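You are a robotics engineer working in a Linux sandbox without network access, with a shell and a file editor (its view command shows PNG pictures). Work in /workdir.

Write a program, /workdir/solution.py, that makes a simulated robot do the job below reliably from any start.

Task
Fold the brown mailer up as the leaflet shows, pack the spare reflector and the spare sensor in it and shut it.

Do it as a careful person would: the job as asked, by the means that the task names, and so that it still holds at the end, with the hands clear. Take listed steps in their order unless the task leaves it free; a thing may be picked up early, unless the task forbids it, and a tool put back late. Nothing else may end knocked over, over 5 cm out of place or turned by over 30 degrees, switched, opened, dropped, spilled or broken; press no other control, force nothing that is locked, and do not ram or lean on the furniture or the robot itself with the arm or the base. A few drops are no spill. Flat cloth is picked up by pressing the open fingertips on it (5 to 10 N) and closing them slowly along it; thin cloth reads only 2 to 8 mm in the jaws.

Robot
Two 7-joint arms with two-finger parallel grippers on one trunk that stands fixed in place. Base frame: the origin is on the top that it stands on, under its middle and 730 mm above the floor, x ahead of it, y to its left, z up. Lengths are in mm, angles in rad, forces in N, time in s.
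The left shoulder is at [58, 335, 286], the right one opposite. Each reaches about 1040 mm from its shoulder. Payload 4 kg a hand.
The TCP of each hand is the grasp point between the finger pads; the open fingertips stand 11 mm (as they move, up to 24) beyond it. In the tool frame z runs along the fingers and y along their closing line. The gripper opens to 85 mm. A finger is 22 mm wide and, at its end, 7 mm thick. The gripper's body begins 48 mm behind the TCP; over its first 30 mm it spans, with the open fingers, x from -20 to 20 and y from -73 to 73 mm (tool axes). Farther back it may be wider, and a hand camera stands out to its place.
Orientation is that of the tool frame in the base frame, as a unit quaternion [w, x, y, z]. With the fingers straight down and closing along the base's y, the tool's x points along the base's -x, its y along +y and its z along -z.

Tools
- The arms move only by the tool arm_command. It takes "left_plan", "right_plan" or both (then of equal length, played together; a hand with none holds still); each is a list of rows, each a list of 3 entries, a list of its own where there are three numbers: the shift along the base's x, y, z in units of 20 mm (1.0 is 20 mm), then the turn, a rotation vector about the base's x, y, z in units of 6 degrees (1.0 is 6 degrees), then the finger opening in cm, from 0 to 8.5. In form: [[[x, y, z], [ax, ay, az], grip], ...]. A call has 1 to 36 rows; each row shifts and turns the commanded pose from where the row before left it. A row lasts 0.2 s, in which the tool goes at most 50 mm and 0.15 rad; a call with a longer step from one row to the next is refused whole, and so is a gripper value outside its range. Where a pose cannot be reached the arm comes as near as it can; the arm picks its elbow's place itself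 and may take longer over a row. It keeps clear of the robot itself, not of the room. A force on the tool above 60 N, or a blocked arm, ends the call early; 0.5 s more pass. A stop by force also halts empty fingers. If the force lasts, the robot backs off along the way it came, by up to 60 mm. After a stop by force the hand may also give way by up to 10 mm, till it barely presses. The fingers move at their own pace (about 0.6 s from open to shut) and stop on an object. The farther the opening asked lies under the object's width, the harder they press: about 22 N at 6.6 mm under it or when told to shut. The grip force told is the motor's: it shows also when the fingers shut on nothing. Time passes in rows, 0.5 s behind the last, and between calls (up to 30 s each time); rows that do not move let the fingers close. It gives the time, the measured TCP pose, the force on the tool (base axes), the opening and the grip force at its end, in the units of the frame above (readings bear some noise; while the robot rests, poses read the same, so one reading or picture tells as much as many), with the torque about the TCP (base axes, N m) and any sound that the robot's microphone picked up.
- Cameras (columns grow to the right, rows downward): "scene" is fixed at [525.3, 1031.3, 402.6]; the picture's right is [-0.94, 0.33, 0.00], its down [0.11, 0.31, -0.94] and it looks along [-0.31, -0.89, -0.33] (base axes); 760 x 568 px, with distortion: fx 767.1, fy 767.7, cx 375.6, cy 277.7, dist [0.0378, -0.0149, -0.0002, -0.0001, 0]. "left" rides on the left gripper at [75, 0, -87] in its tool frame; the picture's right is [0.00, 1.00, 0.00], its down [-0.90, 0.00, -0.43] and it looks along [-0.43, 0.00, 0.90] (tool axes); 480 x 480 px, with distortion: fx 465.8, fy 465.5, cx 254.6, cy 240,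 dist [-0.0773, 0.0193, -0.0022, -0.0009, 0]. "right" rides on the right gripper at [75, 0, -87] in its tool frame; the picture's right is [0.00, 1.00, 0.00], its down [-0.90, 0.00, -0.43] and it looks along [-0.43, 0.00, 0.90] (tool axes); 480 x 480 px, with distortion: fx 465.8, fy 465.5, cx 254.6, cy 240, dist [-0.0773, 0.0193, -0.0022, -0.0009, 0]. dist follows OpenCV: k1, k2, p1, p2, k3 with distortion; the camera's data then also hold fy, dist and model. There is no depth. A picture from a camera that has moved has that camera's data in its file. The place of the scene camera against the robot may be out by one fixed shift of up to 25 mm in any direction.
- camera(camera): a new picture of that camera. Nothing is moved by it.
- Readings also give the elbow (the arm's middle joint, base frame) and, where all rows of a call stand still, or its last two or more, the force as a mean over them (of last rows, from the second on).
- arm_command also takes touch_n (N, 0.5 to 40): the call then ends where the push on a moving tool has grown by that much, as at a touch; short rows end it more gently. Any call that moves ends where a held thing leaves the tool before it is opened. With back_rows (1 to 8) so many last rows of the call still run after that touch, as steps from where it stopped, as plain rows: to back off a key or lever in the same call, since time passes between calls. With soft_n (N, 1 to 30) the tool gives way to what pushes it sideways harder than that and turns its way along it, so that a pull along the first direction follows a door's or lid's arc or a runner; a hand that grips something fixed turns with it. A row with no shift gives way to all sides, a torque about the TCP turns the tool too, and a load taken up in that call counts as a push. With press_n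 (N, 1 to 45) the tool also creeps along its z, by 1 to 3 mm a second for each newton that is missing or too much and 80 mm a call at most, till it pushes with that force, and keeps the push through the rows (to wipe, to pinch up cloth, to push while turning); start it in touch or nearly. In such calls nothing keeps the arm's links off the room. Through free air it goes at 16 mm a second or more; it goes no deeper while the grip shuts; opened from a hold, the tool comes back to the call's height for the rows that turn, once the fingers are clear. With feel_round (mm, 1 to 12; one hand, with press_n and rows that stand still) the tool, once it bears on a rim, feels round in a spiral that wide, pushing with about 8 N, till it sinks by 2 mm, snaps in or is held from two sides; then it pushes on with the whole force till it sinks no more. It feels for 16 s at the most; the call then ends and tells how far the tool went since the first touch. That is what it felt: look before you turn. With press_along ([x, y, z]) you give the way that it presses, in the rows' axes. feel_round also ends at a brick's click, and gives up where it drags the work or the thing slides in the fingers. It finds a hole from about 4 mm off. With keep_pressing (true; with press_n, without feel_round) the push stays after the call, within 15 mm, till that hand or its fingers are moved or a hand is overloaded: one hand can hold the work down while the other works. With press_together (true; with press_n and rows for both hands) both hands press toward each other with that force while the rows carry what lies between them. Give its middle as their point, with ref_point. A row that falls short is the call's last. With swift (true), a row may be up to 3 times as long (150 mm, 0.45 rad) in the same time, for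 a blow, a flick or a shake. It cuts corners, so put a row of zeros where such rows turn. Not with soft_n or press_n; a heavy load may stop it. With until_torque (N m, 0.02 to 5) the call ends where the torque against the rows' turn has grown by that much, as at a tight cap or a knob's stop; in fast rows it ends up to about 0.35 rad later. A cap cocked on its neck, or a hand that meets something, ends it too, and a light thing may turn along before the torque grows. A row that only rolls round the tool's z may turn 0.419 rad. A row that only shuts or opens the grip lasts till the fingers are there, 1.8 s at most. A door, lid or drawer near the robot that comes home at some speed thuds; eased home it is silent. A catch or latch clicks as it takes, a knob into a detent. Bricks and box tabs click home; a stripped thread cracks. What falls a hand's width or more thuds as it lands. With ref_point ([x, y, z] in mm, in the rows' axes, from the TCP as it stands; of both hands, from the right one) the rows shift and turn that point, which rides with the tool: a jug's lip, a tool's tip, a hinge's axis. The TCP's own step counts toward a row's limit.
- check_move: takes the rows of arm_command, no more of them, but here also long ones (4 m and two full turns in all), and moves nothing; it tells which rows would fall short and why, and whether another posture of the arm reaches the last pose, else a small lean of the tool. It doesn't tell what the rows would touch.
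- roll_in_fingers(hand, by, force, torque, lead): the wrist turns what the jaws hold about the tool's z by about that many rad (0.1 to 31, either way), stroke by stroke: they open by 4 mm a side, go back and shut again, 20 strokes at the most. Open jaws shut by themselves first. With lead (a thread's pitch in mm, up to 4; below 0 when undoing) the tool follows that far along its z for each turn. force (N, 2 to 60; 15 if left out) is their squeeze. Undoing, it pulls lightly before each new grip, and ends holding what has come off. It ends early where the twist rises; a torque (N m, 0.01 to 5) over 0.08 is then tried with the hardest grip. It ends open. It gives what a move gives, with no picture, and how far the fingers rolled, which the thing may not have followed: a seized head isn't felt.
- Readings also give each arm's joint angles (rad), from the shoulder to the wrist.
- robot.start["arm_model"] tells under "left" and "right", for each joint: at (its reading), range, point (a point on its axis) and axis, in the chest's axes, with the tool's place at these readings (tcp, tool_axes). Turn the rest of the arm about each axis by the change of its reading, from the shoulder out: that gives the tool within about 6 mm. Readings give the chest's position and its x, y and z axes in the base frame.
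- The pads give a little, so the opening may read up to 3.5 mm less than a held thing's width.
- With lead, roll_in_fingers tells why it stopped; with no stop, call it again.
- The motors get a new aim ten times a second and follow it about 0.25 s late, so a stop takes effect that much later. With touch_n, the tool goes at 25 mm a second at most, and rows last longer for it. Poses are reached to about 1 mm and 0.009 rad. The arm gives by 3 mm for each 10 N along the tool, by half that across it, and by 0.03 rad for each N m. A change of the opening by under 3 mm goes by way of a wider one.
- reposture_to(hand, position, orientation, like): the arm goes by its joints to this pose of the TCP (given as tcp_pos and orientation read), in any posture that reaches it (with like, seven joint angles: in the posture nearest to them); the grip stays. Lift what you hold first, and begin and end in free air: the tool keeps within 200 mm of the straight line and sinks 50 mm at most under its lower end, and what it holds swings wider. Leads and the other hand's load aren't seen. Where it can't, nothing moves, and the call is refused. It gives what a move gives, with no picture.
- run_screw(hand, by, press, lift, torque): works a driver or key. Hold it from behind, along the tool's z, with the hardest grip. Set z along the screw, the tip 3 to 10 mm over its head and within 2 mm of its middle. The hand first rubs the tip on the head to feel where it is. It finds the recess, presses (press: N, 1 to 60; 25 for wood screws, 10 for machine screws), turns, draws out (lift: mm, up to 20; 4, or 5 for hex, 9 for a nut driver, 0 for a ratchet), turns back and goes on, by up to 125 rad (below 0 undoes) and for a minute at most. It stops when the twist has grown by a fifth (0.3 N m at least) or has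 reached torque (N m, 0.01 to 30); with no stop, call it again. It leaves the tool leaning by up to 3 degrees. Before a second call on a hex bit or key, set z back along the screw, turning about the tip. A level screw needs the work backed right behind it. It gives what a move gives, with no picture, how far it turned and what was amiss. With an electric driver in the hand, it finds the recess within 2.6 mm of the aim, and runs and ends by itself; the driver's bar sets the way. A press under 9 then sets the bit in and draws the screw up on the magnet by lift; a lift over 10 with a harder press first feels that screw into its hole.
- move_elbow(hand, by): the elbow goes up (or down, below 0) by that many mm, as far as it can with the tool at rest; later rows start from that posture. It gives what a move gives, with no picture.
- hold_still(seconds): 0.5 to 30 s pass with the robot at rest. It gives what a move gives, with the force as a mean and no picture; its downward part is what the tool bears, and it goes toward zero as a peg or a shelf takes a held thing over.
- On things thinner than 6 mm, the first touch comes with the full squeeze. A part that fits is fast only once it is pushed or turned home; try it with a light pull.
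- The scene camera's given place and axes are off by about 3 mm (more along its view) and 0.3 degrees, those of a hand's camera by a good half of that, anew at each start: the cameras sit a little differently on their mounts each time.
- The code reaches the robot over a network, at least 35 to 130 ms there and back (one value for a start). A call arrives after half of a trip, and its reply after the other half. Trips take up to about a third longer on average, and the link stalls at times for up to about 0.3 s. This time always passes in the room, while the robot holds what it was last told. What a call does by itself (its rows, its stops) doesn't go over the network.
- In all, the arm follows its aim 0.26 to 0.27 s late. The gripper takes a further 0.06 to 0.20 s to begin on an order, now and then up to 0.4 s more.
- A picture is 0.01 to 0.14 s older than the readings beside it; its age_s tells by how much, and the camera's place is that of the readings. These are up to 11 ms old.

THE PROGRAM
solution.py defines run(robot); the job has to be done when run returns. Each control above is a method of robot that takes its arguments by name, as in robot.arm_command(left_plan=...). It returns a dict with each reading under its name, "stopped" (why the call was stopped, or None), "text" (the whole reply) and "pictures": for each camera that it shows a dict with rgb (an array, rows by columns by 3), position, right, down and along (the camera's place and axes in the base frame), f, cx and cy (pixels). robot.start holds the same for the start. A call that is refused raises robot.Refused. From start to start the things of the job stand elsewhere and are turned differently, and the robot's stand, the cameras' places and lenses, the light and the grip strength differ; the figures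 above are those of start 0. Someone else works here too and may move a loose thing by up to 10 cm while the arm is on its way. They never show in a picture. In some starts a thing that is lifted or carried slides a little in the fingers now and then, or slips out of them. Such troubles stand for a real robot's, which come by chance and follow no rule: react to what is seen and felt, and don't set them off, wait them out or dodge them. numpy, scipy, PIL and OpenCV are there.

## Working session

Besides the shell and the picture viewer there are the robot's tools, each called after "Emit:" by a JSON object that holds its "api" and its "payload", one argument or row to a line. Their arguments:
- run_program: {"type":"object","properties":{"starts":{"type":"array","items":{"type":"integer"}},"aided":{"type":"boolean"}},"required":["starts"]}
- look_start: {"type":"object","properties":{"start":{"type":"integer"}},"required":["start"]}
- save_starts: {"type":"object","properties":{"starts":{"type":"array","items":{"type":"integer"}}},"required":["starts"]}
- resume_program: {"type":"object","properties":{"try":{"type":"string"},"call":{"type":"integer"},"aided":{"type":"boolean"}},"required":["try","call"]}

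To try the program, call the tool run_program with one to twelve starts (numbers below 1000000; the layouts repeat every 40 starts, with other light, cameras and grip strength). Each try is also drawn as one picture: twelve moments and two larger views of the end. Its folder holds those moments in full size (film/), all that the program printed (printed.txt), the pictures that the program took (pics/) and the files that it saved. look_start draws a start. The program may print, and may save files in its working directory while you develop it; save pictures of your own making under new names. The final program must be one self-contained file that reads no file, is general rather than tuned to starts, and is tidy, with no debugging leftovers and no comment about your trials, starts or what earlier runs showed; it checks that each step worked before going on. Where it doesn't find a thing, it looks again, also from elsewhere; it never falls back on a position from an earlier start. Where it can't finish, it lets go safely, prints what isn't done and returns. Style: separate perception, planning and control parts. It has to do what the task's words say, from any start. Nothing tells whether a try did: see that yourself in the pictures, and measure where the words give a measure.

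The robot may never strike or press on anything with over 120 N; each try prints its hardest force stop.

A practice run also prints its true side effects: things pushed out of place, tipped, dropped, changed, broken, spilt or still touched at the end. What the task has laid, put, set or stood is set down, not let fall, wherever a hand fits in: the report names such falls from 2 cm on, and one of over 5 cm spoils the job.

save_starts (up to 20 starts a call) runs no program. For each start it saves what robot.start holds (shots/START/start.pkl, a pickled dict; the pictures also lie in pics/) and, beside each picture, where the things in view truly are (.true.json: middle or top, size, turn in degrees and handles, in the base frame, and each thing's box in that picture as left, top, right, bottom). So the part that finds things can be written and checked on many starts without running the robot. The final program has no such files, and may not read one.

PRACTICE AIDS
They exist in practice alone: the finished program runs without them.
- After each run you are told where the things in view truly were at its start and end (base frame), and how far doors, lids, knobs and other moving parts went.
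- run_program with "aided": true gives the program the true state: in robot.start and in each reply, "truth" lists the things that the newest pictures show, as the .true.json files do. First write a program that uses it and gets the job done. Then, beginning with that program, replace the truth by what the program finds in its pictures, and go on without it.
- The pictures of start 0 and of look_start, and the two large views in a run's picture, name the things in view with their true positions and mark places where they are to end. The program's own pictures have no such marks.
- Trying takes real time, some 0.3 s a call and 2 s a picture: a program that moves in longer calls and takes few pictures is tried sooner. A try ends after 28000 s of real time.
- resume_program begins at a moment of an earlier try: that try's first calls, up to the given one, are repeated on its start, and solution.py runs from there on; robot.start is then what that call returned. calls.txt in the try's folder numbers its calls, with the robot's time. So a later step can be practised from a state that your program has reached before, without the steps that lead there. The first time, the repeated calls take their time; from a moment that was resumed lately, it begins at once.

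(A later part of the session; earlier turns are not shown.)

View /workdir/pics/mont0.png

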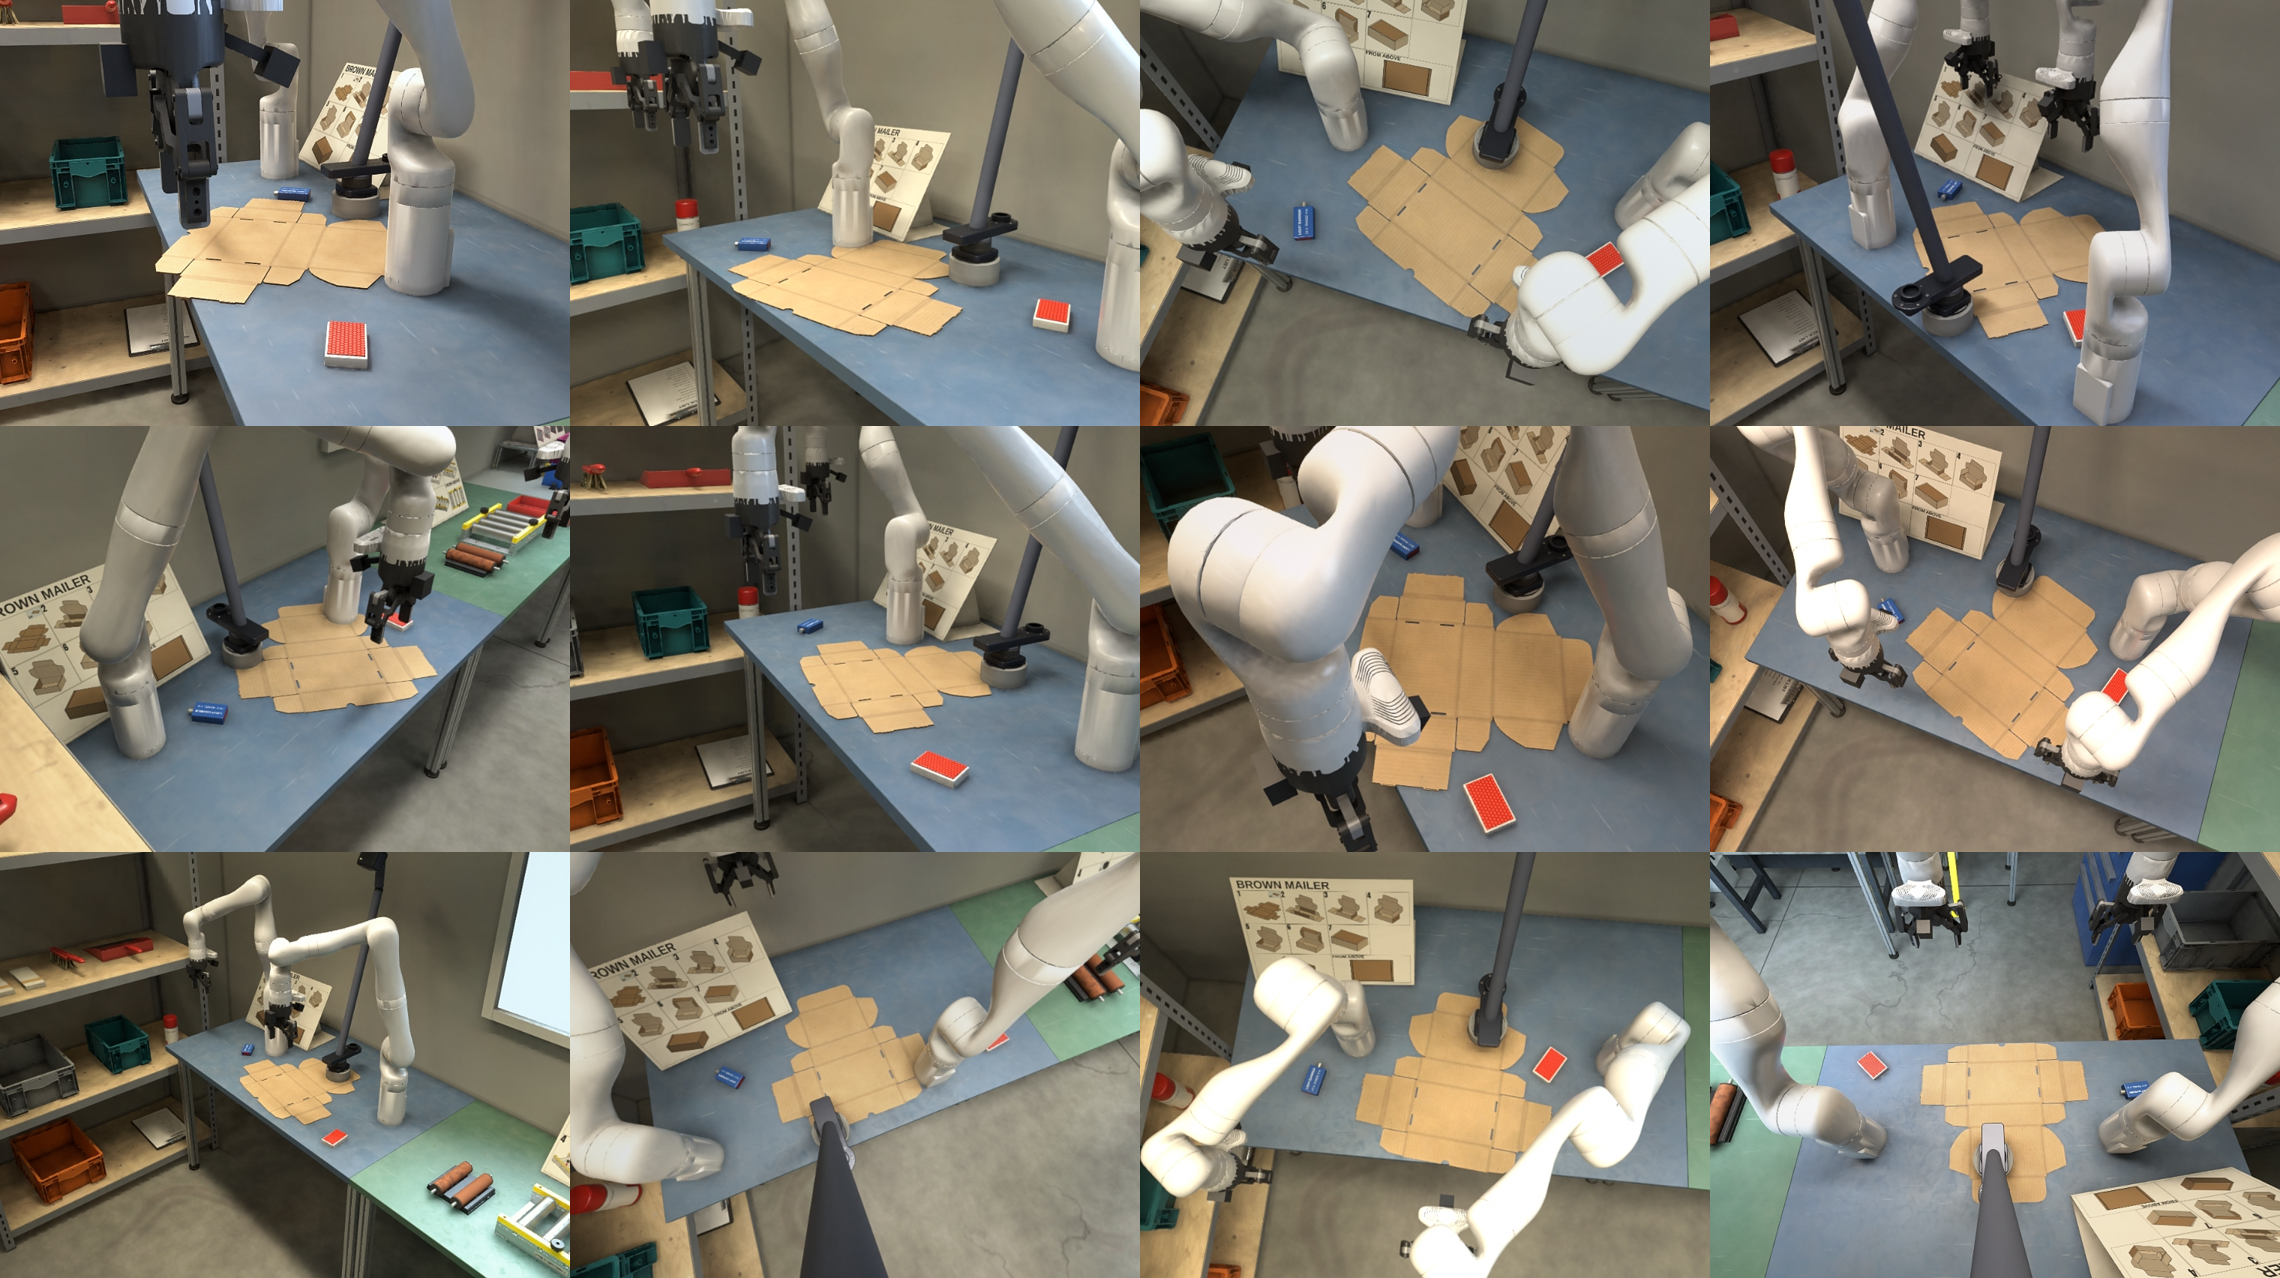

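View /workdir/pics/mont12.png

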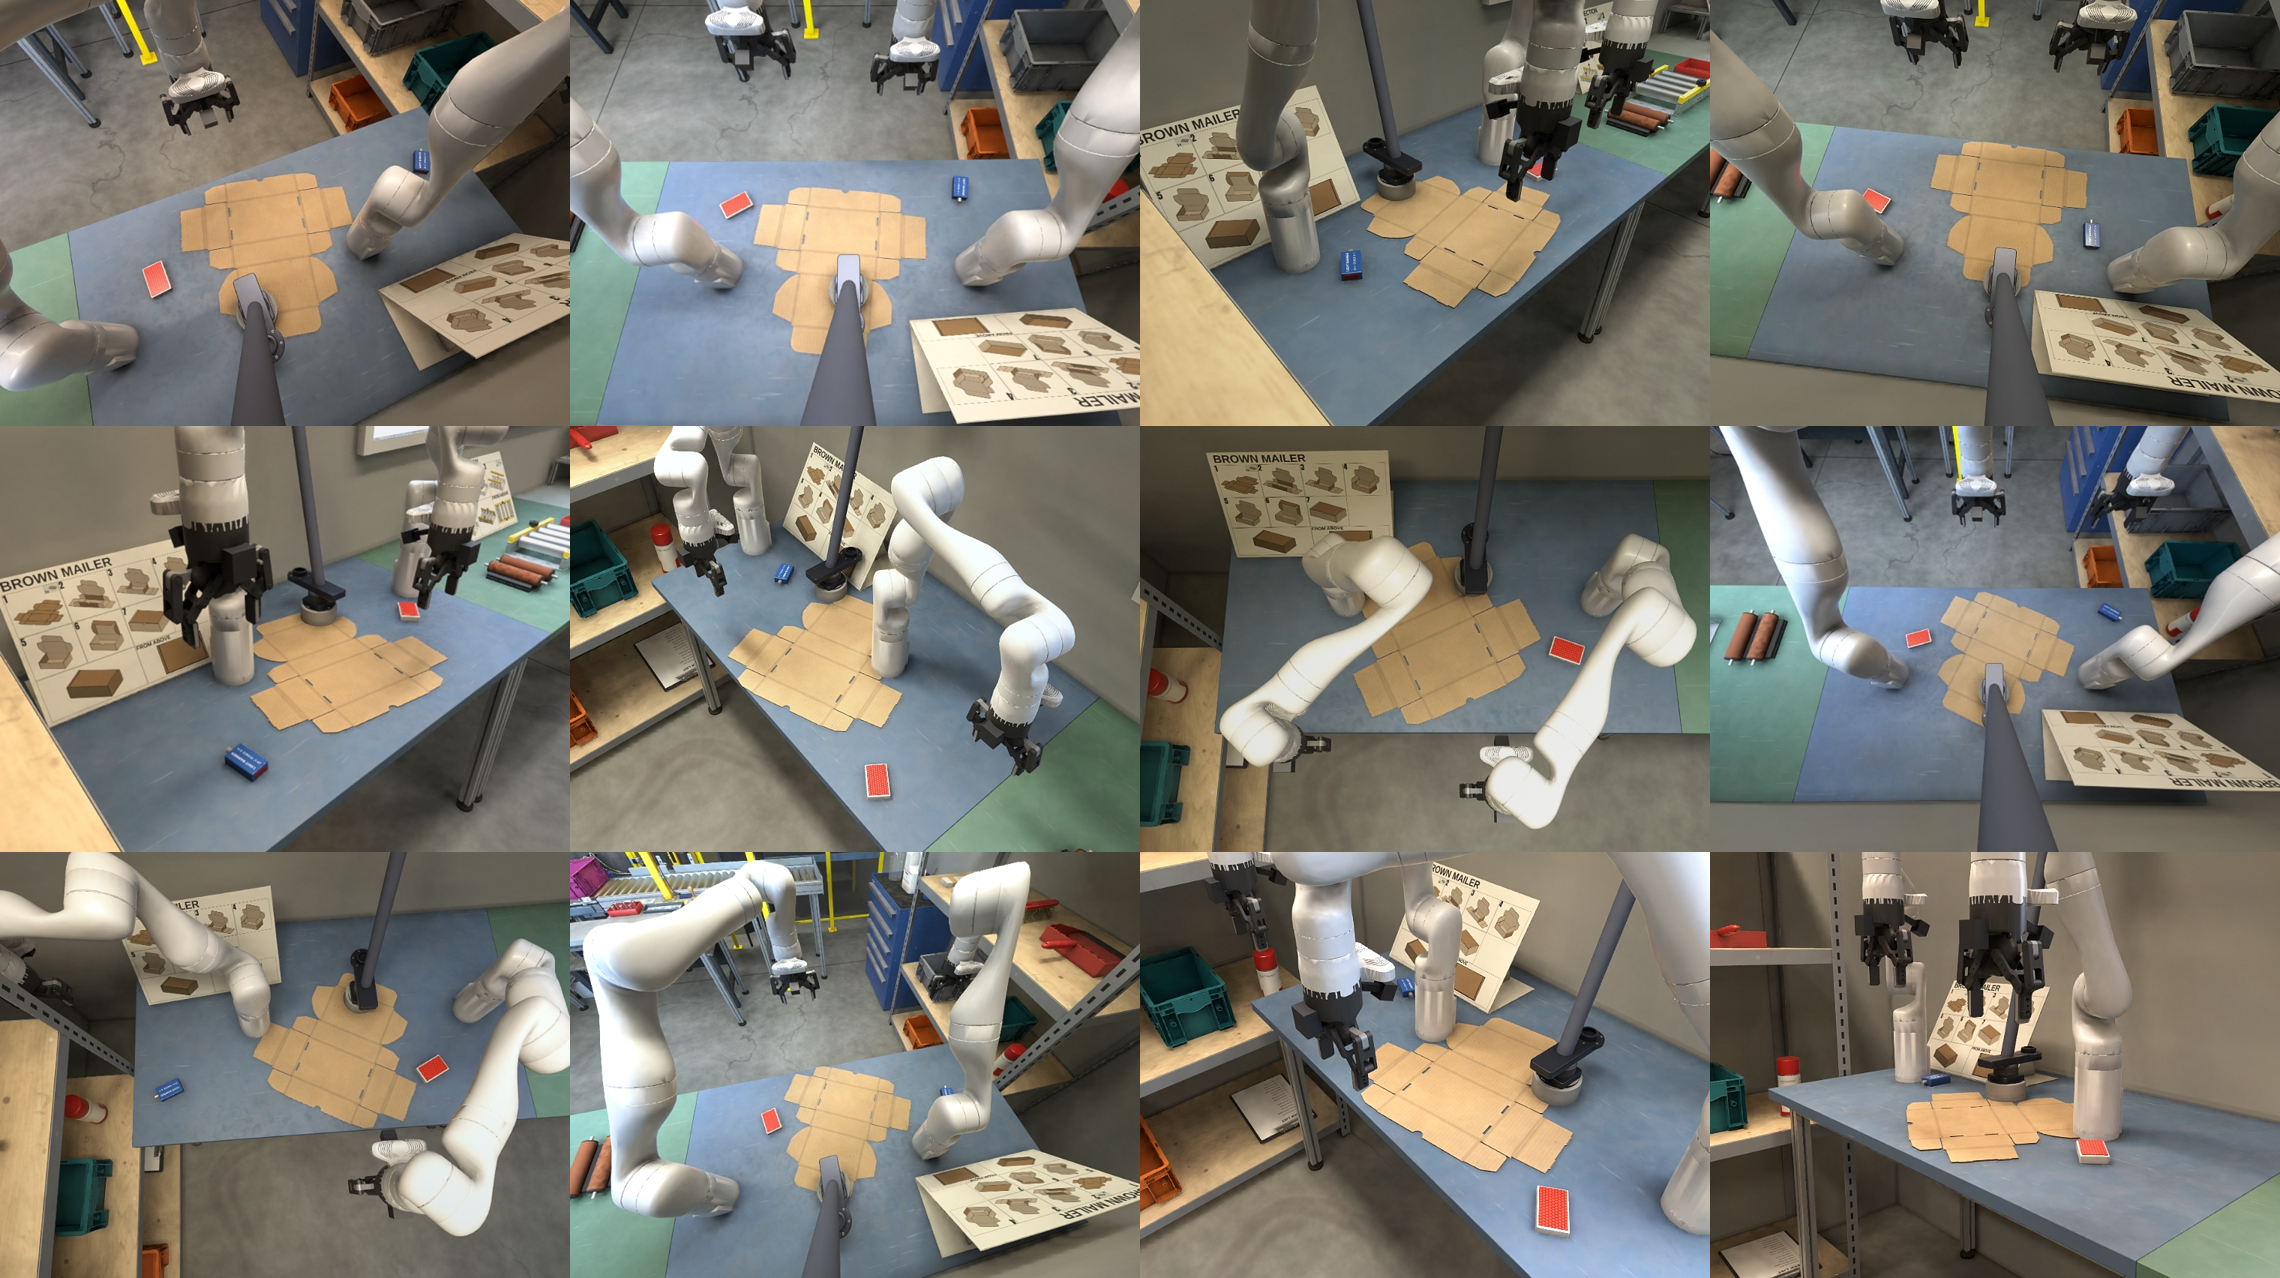

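View /workdir/pics/mont24.png

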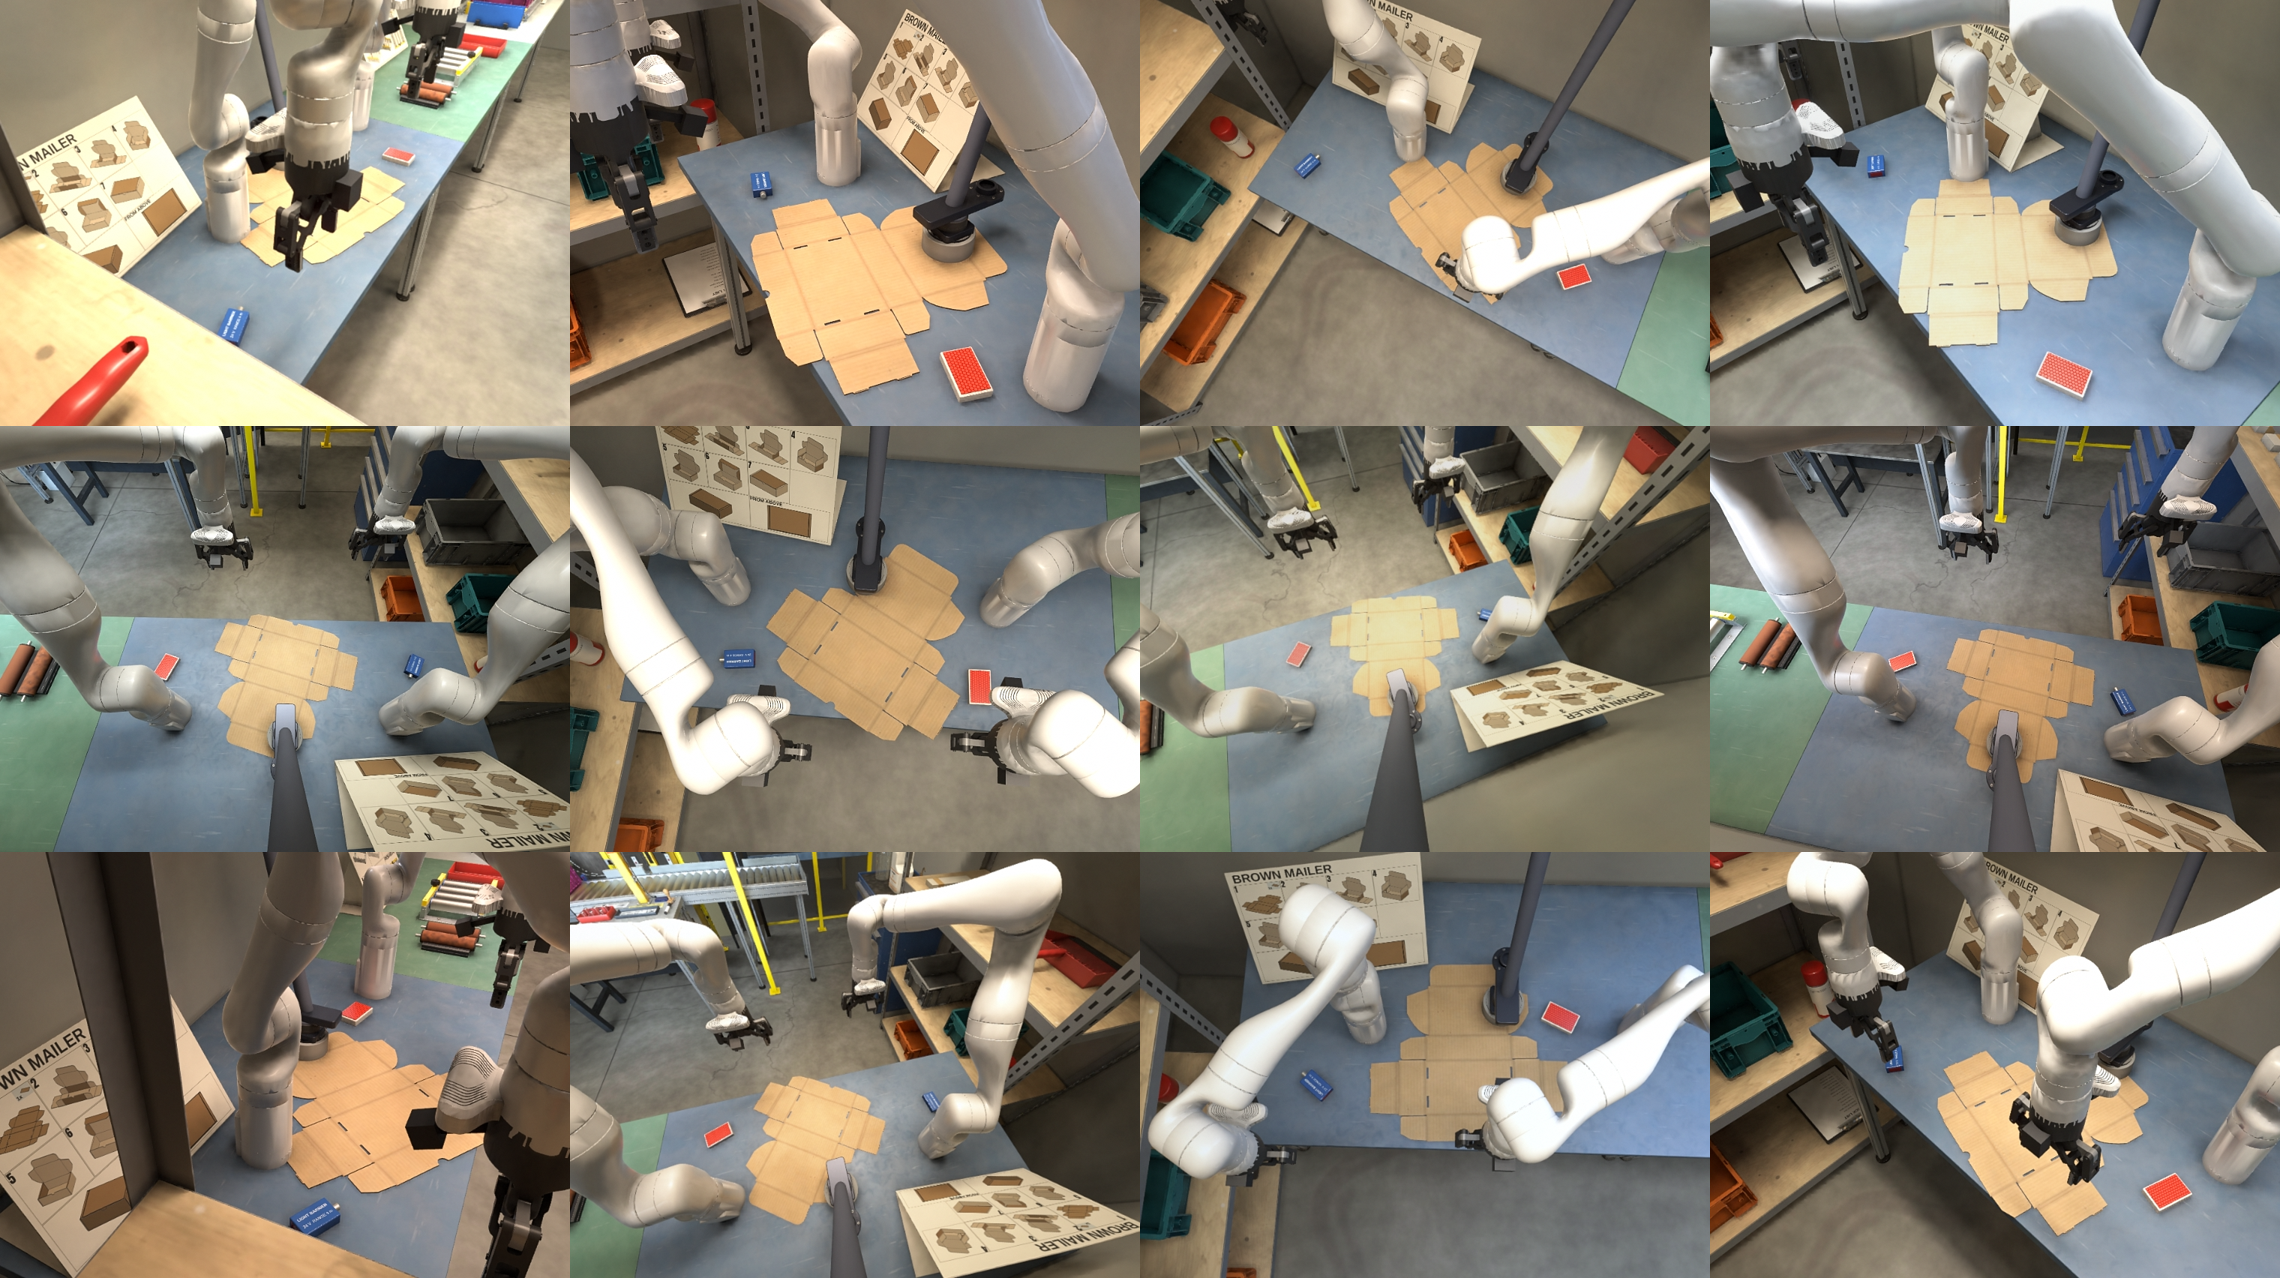

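```bash
cd /workdir; python3 - <<'E'
import json
for s in (3,9,5,12):
  T={}
  for c in ('scene','left','right'):
    for t in json.load(open(f'shots/{s}/pics/000_{c}.true.json'))['things']: T[t['name']]=t
  for n,t in T.items():
    if s==9 or 'leaf' in n or 'lid' in n or 'flap' in n: t.pop('box'); print(s,t)
E
ls runs; cat runs/002_start1/* 2>/dev/null | head; python3 -c "import cv2,scipy,numpy;print(cv2.__version__,scipy.__version__,numpy.__version__)"; python3 -c "import mujoco"; python3 -c "import matplotlib"; which gcc g++ cc clang; python3 -c "import torch"; python3 -c "import numba"
```

```text
3 {'name': 'leaflet', 'centre': [496.0, 413.0, 133.0], 'size': [420.0, 193.0, 265.0], 'yaw': -88.0, 'tilt': 0, 'foot_top_z': [0.0, 265.0]}
3 {'name': 'brown mailer lid', 'centre': [352.0, 11.0, 2.0], 'moves': 'turns', 'axis': [-0.43, -0.9, 0.0], 'pivot': [294.0, 39.0, 2.0], 'now': -0.0, 'shut_open': [90.0, 0.0]}
3 {'name': 'brown mailer tuck flap', 'centre': [436.0, -29.0, 2.0], 'handles': [[454.0, -37.0, 2.0]], 'moves': 'turns', 'axis': [-0.43, -0.9, 0.0], 'pivot': [411.0, -17.0, 2.0], 'now': -0.0, 'shut_open': [90.0, 0.0]}
3 {'name': 'brown mailer left lid wing', 'centre': [405.0, 119.0, 2.0], 'handles': [[428.0, 133.0, 2.0]], 'moves': 'turns', 'axis': [0.9, -0.43, 0.0], 'pivot': [392.0, 99.0, 2.0], 'now': 0.0, 'shut_open': [90.0, 0.0]}
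3 {'name': 'brown mailer right lid wing', 'centre': [302.0, -99.0, 2.0], 'handles': [[305.0, -125.0, 2.0]], 'moves': 'turns', 'axis': [-0.9, 0.43, 0.0], 'pivot': [309.0, -76.0, 2.0], 'now': 0.0, 'shut_open': [90.0, 0.0]}
002_start1
4.12.0 1.16.1 2.3.5Traceback (most recent call last):
  File "<stdin>", line 7, in <module>
KeyError: 'box'
Traceback (most recent call last):
  File "<string>", line 1, in <module>
    import matplotlib
ModuleNotFoundError: No module named 'matplotlib'
which: no gcc in (/usr/local/sbin:/usr/local/bin:/usr/sbin:/usr/bin:/sbin:/bin)
which: no g++ in (/usr/local/sbin:/usr/local/bin:/usr/sbin:/usr/bin:/sbin:/bin)
which: no cc in (/usr/local/sbin:/usr/local/bin:/usr/sbin:/usr/bin:/sbin:/bin)
which: no clang in (/usr/local/sbin:/usr/local/bin:/usr/sbin:/usr/bin:/sbin:/bin)
Traceback (most recent call last):
  File "<string>", line 1, in <module>
    import torch
ModuleNotFoundError: No module named 'torch'
Traceback (most recent call last):
  File "<string>", line 1, in <module>
    import numba
ModuleNotFoundError: No module named 'numba'
```

```bash
cd /workdir; python3 - <<'E'
import json
for s in (9,):
  T={}
  for c in ('scene','left','right'):
    for t in json.load(open(f'shots/{s}/pics/000_{c}.true.json'))['things']: T[t['name']]=t
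  for n,t in T.items():
    t.pop('box',0); print(s,t)
E
python3 -c "import mujoco; print(mujoco.__version__)"; python3 -m pip list 2>/dev/null | head -60
```

```text
9 {'name': 'brown mailer', 'centre': [130.0, -121.0, 2.0], 'size': [216.0, 133.0, 3.0], 'yaw': -91.0, 'tilt': 0, 'foot_top_z': [0.0, 3.0]}
9 {'name': 'spare reflector', 'centre': [82.0, -558.0, 9.0], 'size': [82.0, 52.0, 18.0], 'yaw': 98.0, 'tilt': 0, 'foot_top_z': [0.0, 18.0]}
9 {'name': 'brown mailer inside', 'top': [134.0, -121.0, 3.0], 'size': [172.0, 106.0], 'yaw': -91.0}
9 {'name': 'spare sensor', 'centre': [257.0, 226.0, 11.0], 'size': [82.0, 42.0, 21.0], 'yaw': 43.0, 'tilt': 0, 'foot_top_z': [0.0, 21.0]}
9 {'name': 'leaflet', 'centre': [473.0, 209.0, 133.0], 'size': [420.0, 193.0, 265.0], 'yaw': -82.0, 'tilt': 0, 'foot_top_z': [0.0, 265.0]}
9 {'name': 'brown mailer tuck flap', 'centre': [417.0, -125.0, 2.0], 'handles': [[437.0, -125.0, 2.0]], 'moves': 'turns', 'axis': [-0.01, -1.0, 0.0], 'pivot': [389.0, -124.0, 2.0], 'now': -0.0, 'shut_open': [90.0, 0.0]}
9 {'name': 'brown mailer left lid wing', 'centre': [327.0, -3.0, 2.0], 'handles': [[342.0, 19.0, 2.0]], 'moves': 'turns', 'axis': [1.0, -0.01, 0.0], 'pivot': [324.0, -26.0, 2.0], 'now': 0.0, 'shut_open': [90.0, 0.0]}
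9 {'name': 'brown mailer lid', 'centre': [324.0, -123.0, 2.0], 'moves': 'turns', 'axis': [-0.01, -1.0, 0.0], 'pivot': [259.0, -123.0, 2.0], 'now': -0.0, 'shut_open': [90.0, 0.0]}
9 {'name': 'rusty roller', 'centre': [165.0, -934.0, 28.0], 'size': [40.0, 200.0, 40.0], 'yaw': -90.0, 'tilt': 0, 'foot_top_z': [8.0, 48.0]}
9 {'name': 'brown mailer left back ear', 'centre': [228.0, 13.0, 2.0], 'handles': [[224.0, 37.0, 2.0]], 'moves': 'turns', 'axis': [1.0, -0.01, 0.0], 'pivot': [230.0, -17.0, 2.0], 'now': 0.0, 'shut_open': [90.0, 0.0]}
9 {'name': 'brown mailer right lid wing', 'centre': [324.0, -244.0, 2.0], 'handles': [[338.0, -267.0, 2.0]], 'moves': 'turns', 'axis': [-1.0, 0.01, 0.0], 'pivot': [321.0, -220.0, 2.0], 'now': 0.0, 'shut_open': [90.0, 0.0]}
9 {'name': 'roller cradle', 'centre': [165.0, -970.0, 10.0], 'size': [150.0, 140.0, 20.0], 'yaw': -90.0, 'tilt': 0, 'foot_top_z': [0.0, 20.0]}
3.10.0
```

```bash
cd /workdir; mkdir -p dev; cat > dev/base.py <<'E'
import numpy as np, cv2, pickle
from scipy.spatial.transform import Rotation as Rot
np.set_printoptions(precision=1, suppress=True, linewidth=200)
def unit(v):
    v=np.asarray(v,float); return v/np.linalg.norm(v)
def q2R(q): return Rot.from_quat([q[1],q[2],q[3],q[0]]).as_matrix()
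def R2q(R):
    q=Rot.from_matrix(R).as_quat(); return [float(q[3]),float(q[0]),float(q[1]),float(q[2])]
def rv(v): return Rot.from_rotvec(v).as_matrix()
def frame(z,x):
    z=unit(z); x=np.asarray(x,float); x=unit(x-z*(x@z)); return np.column_stack([x,np.cross(z,x),z])
def campose(pos,target,up):
    al=unit(np.array(target,float)-pos); up=np.array(up,float); dn=-unit(up-al*(up@al))
    x=-0.902*dn-0.432*al; z=-0.432*dn+0.902*al
    R=frame(z,x); return np.array(pos,float)-R@[75,0,-87],R
class Bot:
    def __init__(s,robot):
        s.r=robot; s.last=robot.start; s.grip={h:min(85,robot.start[h+'_opening']) for h in('left','right')}
    def pose(s,h): return np.array(s.last[h+'_tcp_pos']),q2R(s.last[h+'_orientation'])
    def go(s,h,p,R,g=None,v=45,**kw):
        p0,R0=s.pose(h); w=Rot.from_matrix(R@R0.T).as_rotvec(); d=np.array(p)-p0
        if g is not None: s.grip[h]=g
        n=int(max(1,np.ceil(np.linalg.norm(d)/v),np.ceil(np.linalg.norm(w)/0.14)))
        rows=[[list(d/n/20),list(np.degrees(w)/n/6),s.grip[h]/10]]*n
        for i in range(0,n,36):
            s.last=s.r.arm_command(**{h+'_plan':rows[i:i+36]},**kw)
        p1,R1=s.pose(h)
        print(h,'go',np.array(p),'err',p1-p,np.degrees(Rot.from_matrix(R1@R.T).as_rotvec()),'F',s.last[h+'_contact_force'],'stop',s.last['stopped'],'q',s.last[h+'_joint angles'])
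        return s.last
E
cat > dev/p1.py <<'E'
def run(robot):
    b=Bot(robot)
    print(dir(robot))
    p,R=campose(np.array([200,230,330.]),[473,209,133],[0,0,1])
    print(p,R)
    b.go('left',[400,100,400],b.pose('left')[1])
    p,R=campose(np.array([250,150,420.]),[473,209,133],[0,0,1])
    try:
        b.last=robot.reposture_to(hand='left',position=list(p),orientation=R2q(R)); print(b.last['text'])
    except Exception as e: print(e)
    r=robot.camera(camera='left'); print(r['text'], r.keys())
    for y in (130,230,330):
        p,R=campose(np.array([300,y,330.]),[473,y-20,160],[0,0,1])
        r=b.go('left',p,R); print(r['pictures'].keys())
    print(r['text'])
    print(r.get('truth'))
E
cat dev/base.py dev/p1.py > solution.py
```

```text
(no output)
```

Emit:
{"api": "run_program", "payload": {
  "starts": [9],
  "aided": true
}}

```text
start 9: the program ran to its end; ended at 15 s after 6 calls; force stops 0; side effects: none; picture: runs/004_start9/film.png
truly, at the start (base frame, mm): brown mailer middle [130.0, -121.0, 2.0], turned -91.0 degrees; spare reflector middle [82.0, -558.0, 9.0], turned 98.0 degrees; brown mailer inside top [134.0, -121.0, 3.0], turned -91.0 degrees; spare sensor middle [257.0, 226.0, 11.0], turned 43.0 degrees; leaflet middle [473.0, 209.0, 133.0], turned -82.0 degrees; brown mailer tuck flap middle [417.0, -125.0, 2.0], turned to -0.0 degrees (shut 90.0, open 0.0); brown mailer left lid wing middle [327.0, -3.0, 2.0], turned to 0.0 degrees (shut 90.0, open 0.0); brown mailer lid middle [324.0, -123.0, 2.0], turned to -0.0 degrees (shut 90.0, open 0.0); rusty roller middle [165.0, -934.0, 28.0], turned -90.0 degrees; brown mailer left back ear middle [228.0, 13.0, 2.0], turned to 0.0 degrees (shut 90.0, open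 0.0); brown mailer right lid wing middle [324.0, -244.0, 2.0], turned to 0.0 degrees (shut 90.0, open 0.0); roller cradle middle [165.0, -970.0, 10.0], turned -90.0 degrees
truly, at the end (base frame, mm): brown mailer middle [130.0, -121.0, 2.0], turned -91.0 degrees; spare reflector middle [82.0, -558.0, 9.0], turned 98.0 degrees; brown mailer inside top [134.0, -121.0, 3.0], turned -91.0 degrees; leaflet middle [473.0, 209.0, 133.0], turned -82.0 degrees; brown mailer left lid wing middle [327.0, -3.0, 2.0], turned to 0.0 degrees (shut 90.0, open 0.0); brown mailer left back ear middle [228.0, 13.0, 2.0], turned to 0.0 degrees (shut 90.0, open 0.0); brown mailer left inner wall middle [132.0, 88.0, 2.0], turned to 0.0 degrees (shut 90.0, open 0.0); brown mailer left wall top middle [132.0, 54.0, 2.0], turned to 0.0 degrees (shut 90.0, open 0.0); brown mailer left outer wall middle [131.0, 19.0, 2.0], turned to 0.0 degrees (shut 90.0, open 0.0); brown mailer lid middle [324.0, -123.0, 2.0], turned to -0.0 degrees (shut 90.0, open 0.0); brown mailer tuck flap middle [417.0, -125.0, 2.0], turned to -0.0 degrees (shut 90.0, open 0.0); brown mailer back wall middle [228.0, -122.0, 2.0], turned to -0.0 degrees (shut 90.0, open 0.0); rusty roller middle [165.0, -934.0, 28.0], turned -90.0 degrees; brown mailer left front ear middle [35.0, 15.0, 2.0], turned to -0.0 degrees (shut 90.0, open 0.0); roller cradle middle [165.0, -970.0, 10.0], turned -90.0 degrees
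truly, parts that move: brown mailer tuck flap turns from 90 (shut) to 0 (open) degrees: -0 at the start, -0 to -0 on the way, -0 at the end; brown mailer left lid wing turns from 90 (shut) to 0 (open) degrees: 0 at the start, 0 to 0 on the way, 0 at the end; brown mailer lid turns from 90 (shut) to 0 (open) degrees: -0 at the start, -0 to -0 on the way, -0 at the end; brown mailer left back ear turns from 90 (shut) to 0 (open) degrees: 0 at the start, 0 to 0 on the way, 0 at the end; brown mailer right lid wing turns from 90 (shut) to 0 (open) degrees: 0 at the start, 0 to 0 on the way, 0 at the end; brown mailer left inner wall turns from 90 (shut) to 0 (open) degrees: 0 at the start, 0 to 0 on the way, 0 at the end; brown mailer left wall top turns from 90 (shut) to 0 (open) degrees: 0 at the start, 0 to 0 on the way, 0 at the end; brown mailer left outer wall turns from 90 (shut) to 0 (open) degrees: 0 at the start, 0 to 0 on the way, 0 at the end
, 'foot_top_z': [0.0, 18.0]}, {'name': 'brown mailer inside', 'top': [134.0, -121.0, 3.0], 'size': [172.0, 106.0], 'yaw': -91.0}, {'name': 'spare sensor', 'centre': [257.0, 226.0, 11.0], 'size': [82.0, 42.0, 21.0], 'yaw': 43.0, 'tilt': 0, 'foot_top_z': [0.0, 21.0]}, {'name': 'leaflet', 'centre': [473.0, 209.0, 133.0], 'size': [420.0, 193.0, 265.0], 'yaw': -82.0, 'tilt': 0, 'foot_top_z': [0.0, 265.0]}, {'name': 'brown mailer left lid wing', 'centre': [327.0, -3.0, 2.0], 'handles': [[342.0, 19.0, 2.0]], 'moves': 'turns', 'axis': [1.0, -0.01, 0.0], 'pivot': [324.0, -26.0, 2.0], 'now': 0.0, 'shut_open': [90.0, 0.0]}, {'name': 'brown mailer left back ear', 'centre': [228.0, 13.0, 2.0], 'handles': [[224.0, 37.0, 2.0]], 'moves': 'turns', 'axis': [1.0, -0.01, 0.0], 'pivot': [230.0, -17.0, 2.0], 'now': 0.0, 'shut_open': [90.0, 0.0]},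 {'name': 'brown mailer left inner wall', 'centre': [132.0, 88.0, 2.0], 'handles': [[133.0, 112.0, 2.0]], 'moves': 'turns', 'axis': [1.0, -0.01, 0.0], 'pivot': [132.0, 57.0, 2.0], 'now': 0.0, 'shut_open': [90.0, 0.0]}, {'name': 'brown mailer left wall top', 'centre': [132.0, 54.0, 2.0], 'moves': 'turns', 'axis': [1.0, -0.01, 0.0], 'pivot': [132.0, 50.0, 2.0], 'now': 0.0, 'shut_open': [90.0, 0.0]}, {'name': 'brown mailer left outer wall', 'centre': [131.0, 19.0, 2.0], 'moves': 'turns', 'axis': [1.0, -0.01, 0.0], 'pivot': [131.0, -13.0, 2.0], 'now': 0.0, 'shut_open': [90.0, 0.0]}, {'name': 'brown mailer lid', 'centre': [324.0, -123.0, 2.0], 'moves': 'turns', 'axis': [-0.01, -1.0, 0.0], 'pivot': [259.0, -123.0, 2.0], 'now': -0.0, 'shut_open': [90.0, 0.0]}, {'name': 'brown mailer tuck flap', 'centre': [417.0, -125.0, 2.0], 'handles': [[437.0, -125.0, 2.0]], 'moves': 'turns', 'axis': [-0.01, -1.0, 0.0], 'pivot': [389.0, -124.0, 2.0], 'now': -0.0, 'shut_open': [90.0, 0.0]}, {'name': 'brown mailer back wall', 'centre': [228.0, -122.0, 2.0], 'moves': 'turns', 'axis': [-0.01, -1.0, 0.0], 'pivot': [196.0, -122.0, 2.0], 'now': -0.0, 'shut_open': [90.0, 0.0]}, {'name': 'rusty roller', 'centre': [165.0, -934.0, 28.0], 'size': [40.0, 200.0, 40.0], 'yaw': -90.0, 'tilt': 0, 'foot_top_z': [8.0, 48.0]}, {'name': 'brown mailer left front ear', 'centre': [35.0, 15.0, 2.0], 'handles': [[39.0, 40.0, 2.0]], 'moves': 'turns', 'axis': [1.0, -0.01, 0.0], 'pivot': [32.0, -15.0, 2.0], 'now': -0.0, 'shut_open': [90.0, 0.0]}, {'name': 'roller cradle', 'centre': [165.0, -970.0, 10.0], 'size': [150.0, 140.0, 20.0], 'yaw': -90.0, 'tilt': 0, 'foot_top_z': [0.0, 20.0]}]
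```

```bash
cd /workdir; ls -R runs/004_start9 | head -60; cut -c1-400 runs/004_start9/printed.txt; cat runs/004_start9/calls.txt | cut -c1-300
```

```text
runs/004_start9:
calls.txt
film
film.png
pics
printed.txt
solution.py

runs/004_start9/film:
00_0s.png
01_0s.png
02_0s.png
03_11s.png
04_11s.png
05_11s.png
06_11s.png
07_11s.png
08_11s.png
09_15s.png
10_15s.png
11_15s.png

runs/004_start9/pics:
000_left.json
000_left.png
000_right.json
000_right.png
000_scene.json
000_scene.png
004_left.json
004_left.png
['Refused', '__class__', '__delattr__', '__dict__', '__dir__', '__doc__', '__eq__', '__firstlineno__', '__format__', '__ge__', '__getattr__', '__getattribute__', '__getstate__', '__gt__', '__hash__', '__init__', '__init_subclass__', '__le__', '__lt__', '__module__', '__ne__', '__new__', '__reduce__', '__reduce_ex__', '__repr__', '__setattr__', '__sizeof__', '__static_attributes__', '__str__', '__s
[272.2 224.4 240.9] [[ 0.2 -0.1  1. ]
 [-0.  -1.  -0.1]
 [ 1.   0.  -0.2]]
left go [400 100 400] err [-1.9  0.2 -2.4] [-0.1 -0.1  0. ] F [1.2, -0.7, -0.7] stop None q [0.393, 0.239, -0.272, 1.302, 0.065, 1.606, 2.485]
clock: 10.8
left_tcp_pos: [294.2, 161.6, 314.9]
left_orientation: [-0.067, 0.84, 0.109, 0.527]
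left_contact_force: [0.1, 1.1, 0.1]
left_wrist_torque: [-0.03, -0.03, -0.02]
left_opening: 85.0
left_finger_force: 0.1
left_joint angles: [-0.63, -1.368, -0.911, 2.356, -0.62, 0.775, -0.344]
left_elbow: [-278.1, 93.2, 365.9]
right_tcp_pos: [62.4, -677.0, 319.4]
right_orientation: [0.0, 0.0, 1.0, 0.0]
right_contact_force: [-0.3, 0.0, -0.8]
right_wrist_torque: [-0.01, -0.01, 0.0]
right_opening: 85.2
right_finger_force: 0.0
right_joint angles: [-1.419, 0.096, 0.166, 1.717, -0.016, 1.328, -1.553]
right_elbow: [62.0, -372.7, 704.6]
chest position: [0.1, -0.2, 285.8]
chest axes: [[1.0, 0.0, 0.0], [0.0, 1.0, 0.0], [0.0, 0.0, 1.0]]
head pan, tilt: [-0.368, 1.201]
taken dict_keys(['stopped', 'text', 'taken', 'truth', 'pictures'])
left go [357.9 123.3 231. ] err [-30.9  16.7  41.5] [-0.   3.4 10.7] F [-0.5, -0.1, 0.0] stop None q [-0.583, -1.124, -1.295, 2.532, -0.654, 0.19, -0.468]
dict_keys([])
left go [357.9 223.3 231. ] err [-30.8 -83.2  41.5] [-0.   3.4 10.7] F [0.2, 0.1, 0.7] stop None q [-0.583, -1.126, -1.295, 2.532, -0.654, 0.19, -0.468]
dict_keys([])
left go [357.9 323.3 231. ] err [ -30.1 -182.8   41.7] [-0.   3.4 10.7] F [-0.2, 0.4, 0.2] stop None q [-0.578, -1.091, -1.321, 2.532, -0.461, 0.164, -0.668]
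dict_keys([])
clock: 15.4
left_tcp_pos: [327.8, 140.5, 272.7]
left_orientation: [-0.019, 0.829, 0.03, 0.558]
left_contact_force: [-0.2, 0.4, 0.2]
left_wrist_torque: [0.0, 0.0, 0.0]
left_opening: 85.0
left_finger_force: 0.1
left_joint angles: [-0.578, -1.091, -1.321, 2.532, -0.461, 0.164, -0.668]
left_elbow: [-261.7, 138.1, 471.4]
left hand out of reach, approached as far as the arm can: row 1 (row 1: joint 4 at its end (1 is at the shoulder); short by 39.0 mm and 0.035 rad)
right_tcp_pos: [62.5, -677.0, 319.4]
right_orientation: [0.0, 0.0, 1.0, 0.0]
right_contact_force: [0.4, 0.5, -1.3]
right_wrist_torque: [-0.04, -0.01, 0.02]
right_opening: 85.2
right_finger_force: 0.1
right_joint angles: [-1.419, 0.096, 0.166, 1.717, -0.016, 1.328, -1.553]
right_elbow: [62.0, -372.7, 704.6]
left joints allow a turn about the tool's z of: [5.76, -3.142]
chest position: [0.1, -0.2, 285.8]
chest axes: [[1.0, 0.0, 0.0], [0.0, 1.0, 0.0], [0.0, 0.0, 1.0]]
head pan, tilt: [-0.368, 1.201]
[{'name': 'brown mailer', 'centre': [130.0, -121.0, 2.0], 'size': [216.0, 133.0, 3.0], 'yaw': -91.0, 'tilt': 0, 'foot_top_z': [0.0, 3.0]}, {'name': 'spare reflector', 'centre': [82.0, -558.0, 9.0], 'size': [82.0, 52.0, 18.0], 'yaw': 98.0, 'tilt': 0, 'foot_top_z': [0.0, 18.0]}, {'name': 'brown mailer inside', 'top': [134.0, -121.0, 3.0], 'size': [172.0, 106.0], 'yaw': -91.0}, {'name': 'spare sensor
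1 1.8 s arm_command
2 10.8 s reposture_to
3 10.9 s camera
4 12.8 s arm_command
5 13.7 s arm_command
6 15.4 s arm_command
```

View /workdir/runs/004_start9/film.png

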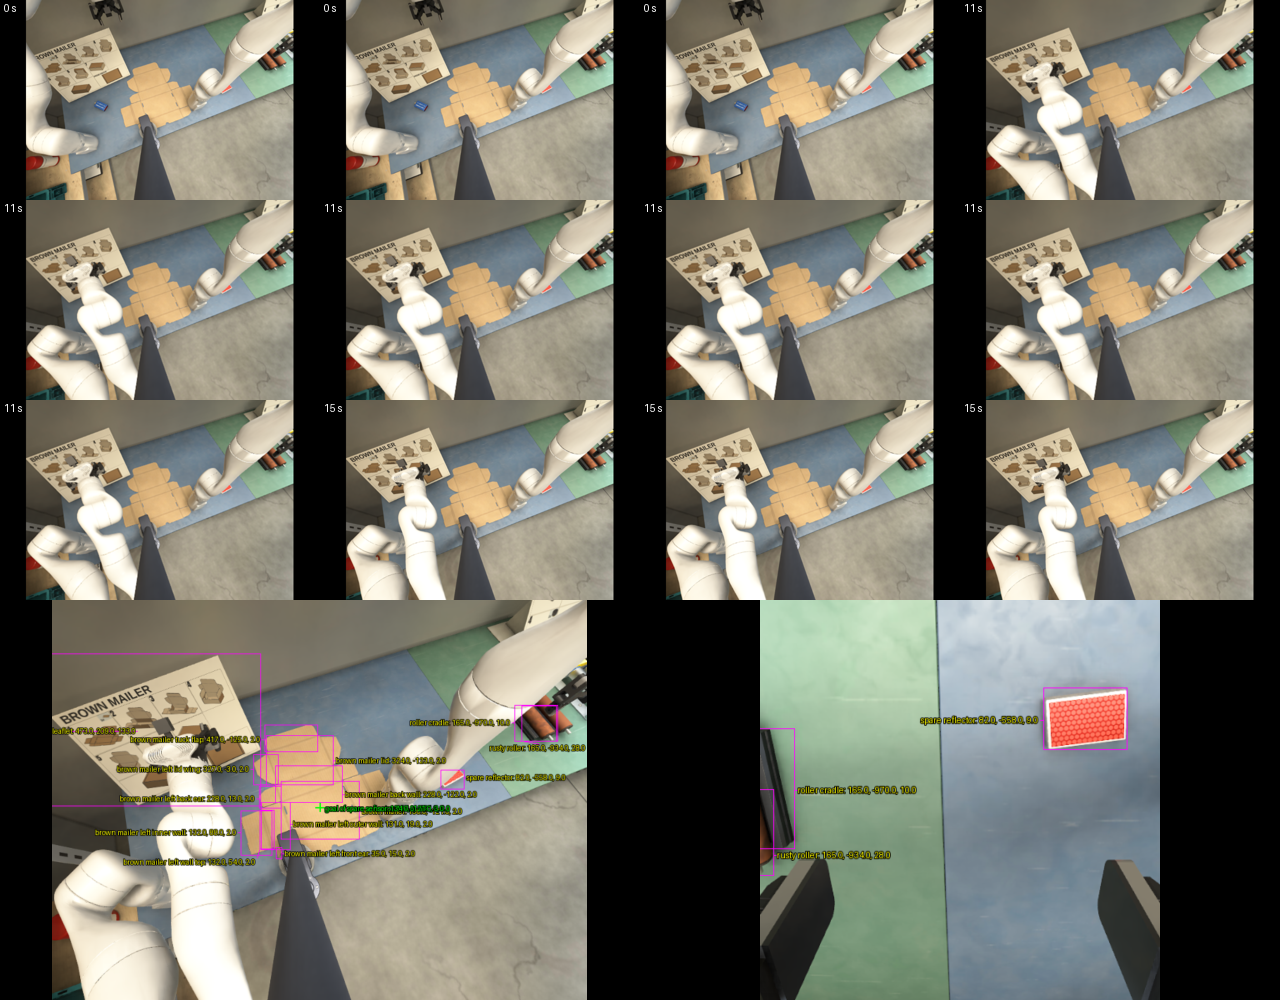

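```bash
cd /workdir; python3 -c "
from PIL import Image
Image.open('runs/004_start9/pics/004_left.png').resize((1200,1200),Image.LANCZOS).save('pics/a.png')"
```

```text
(no output)
```

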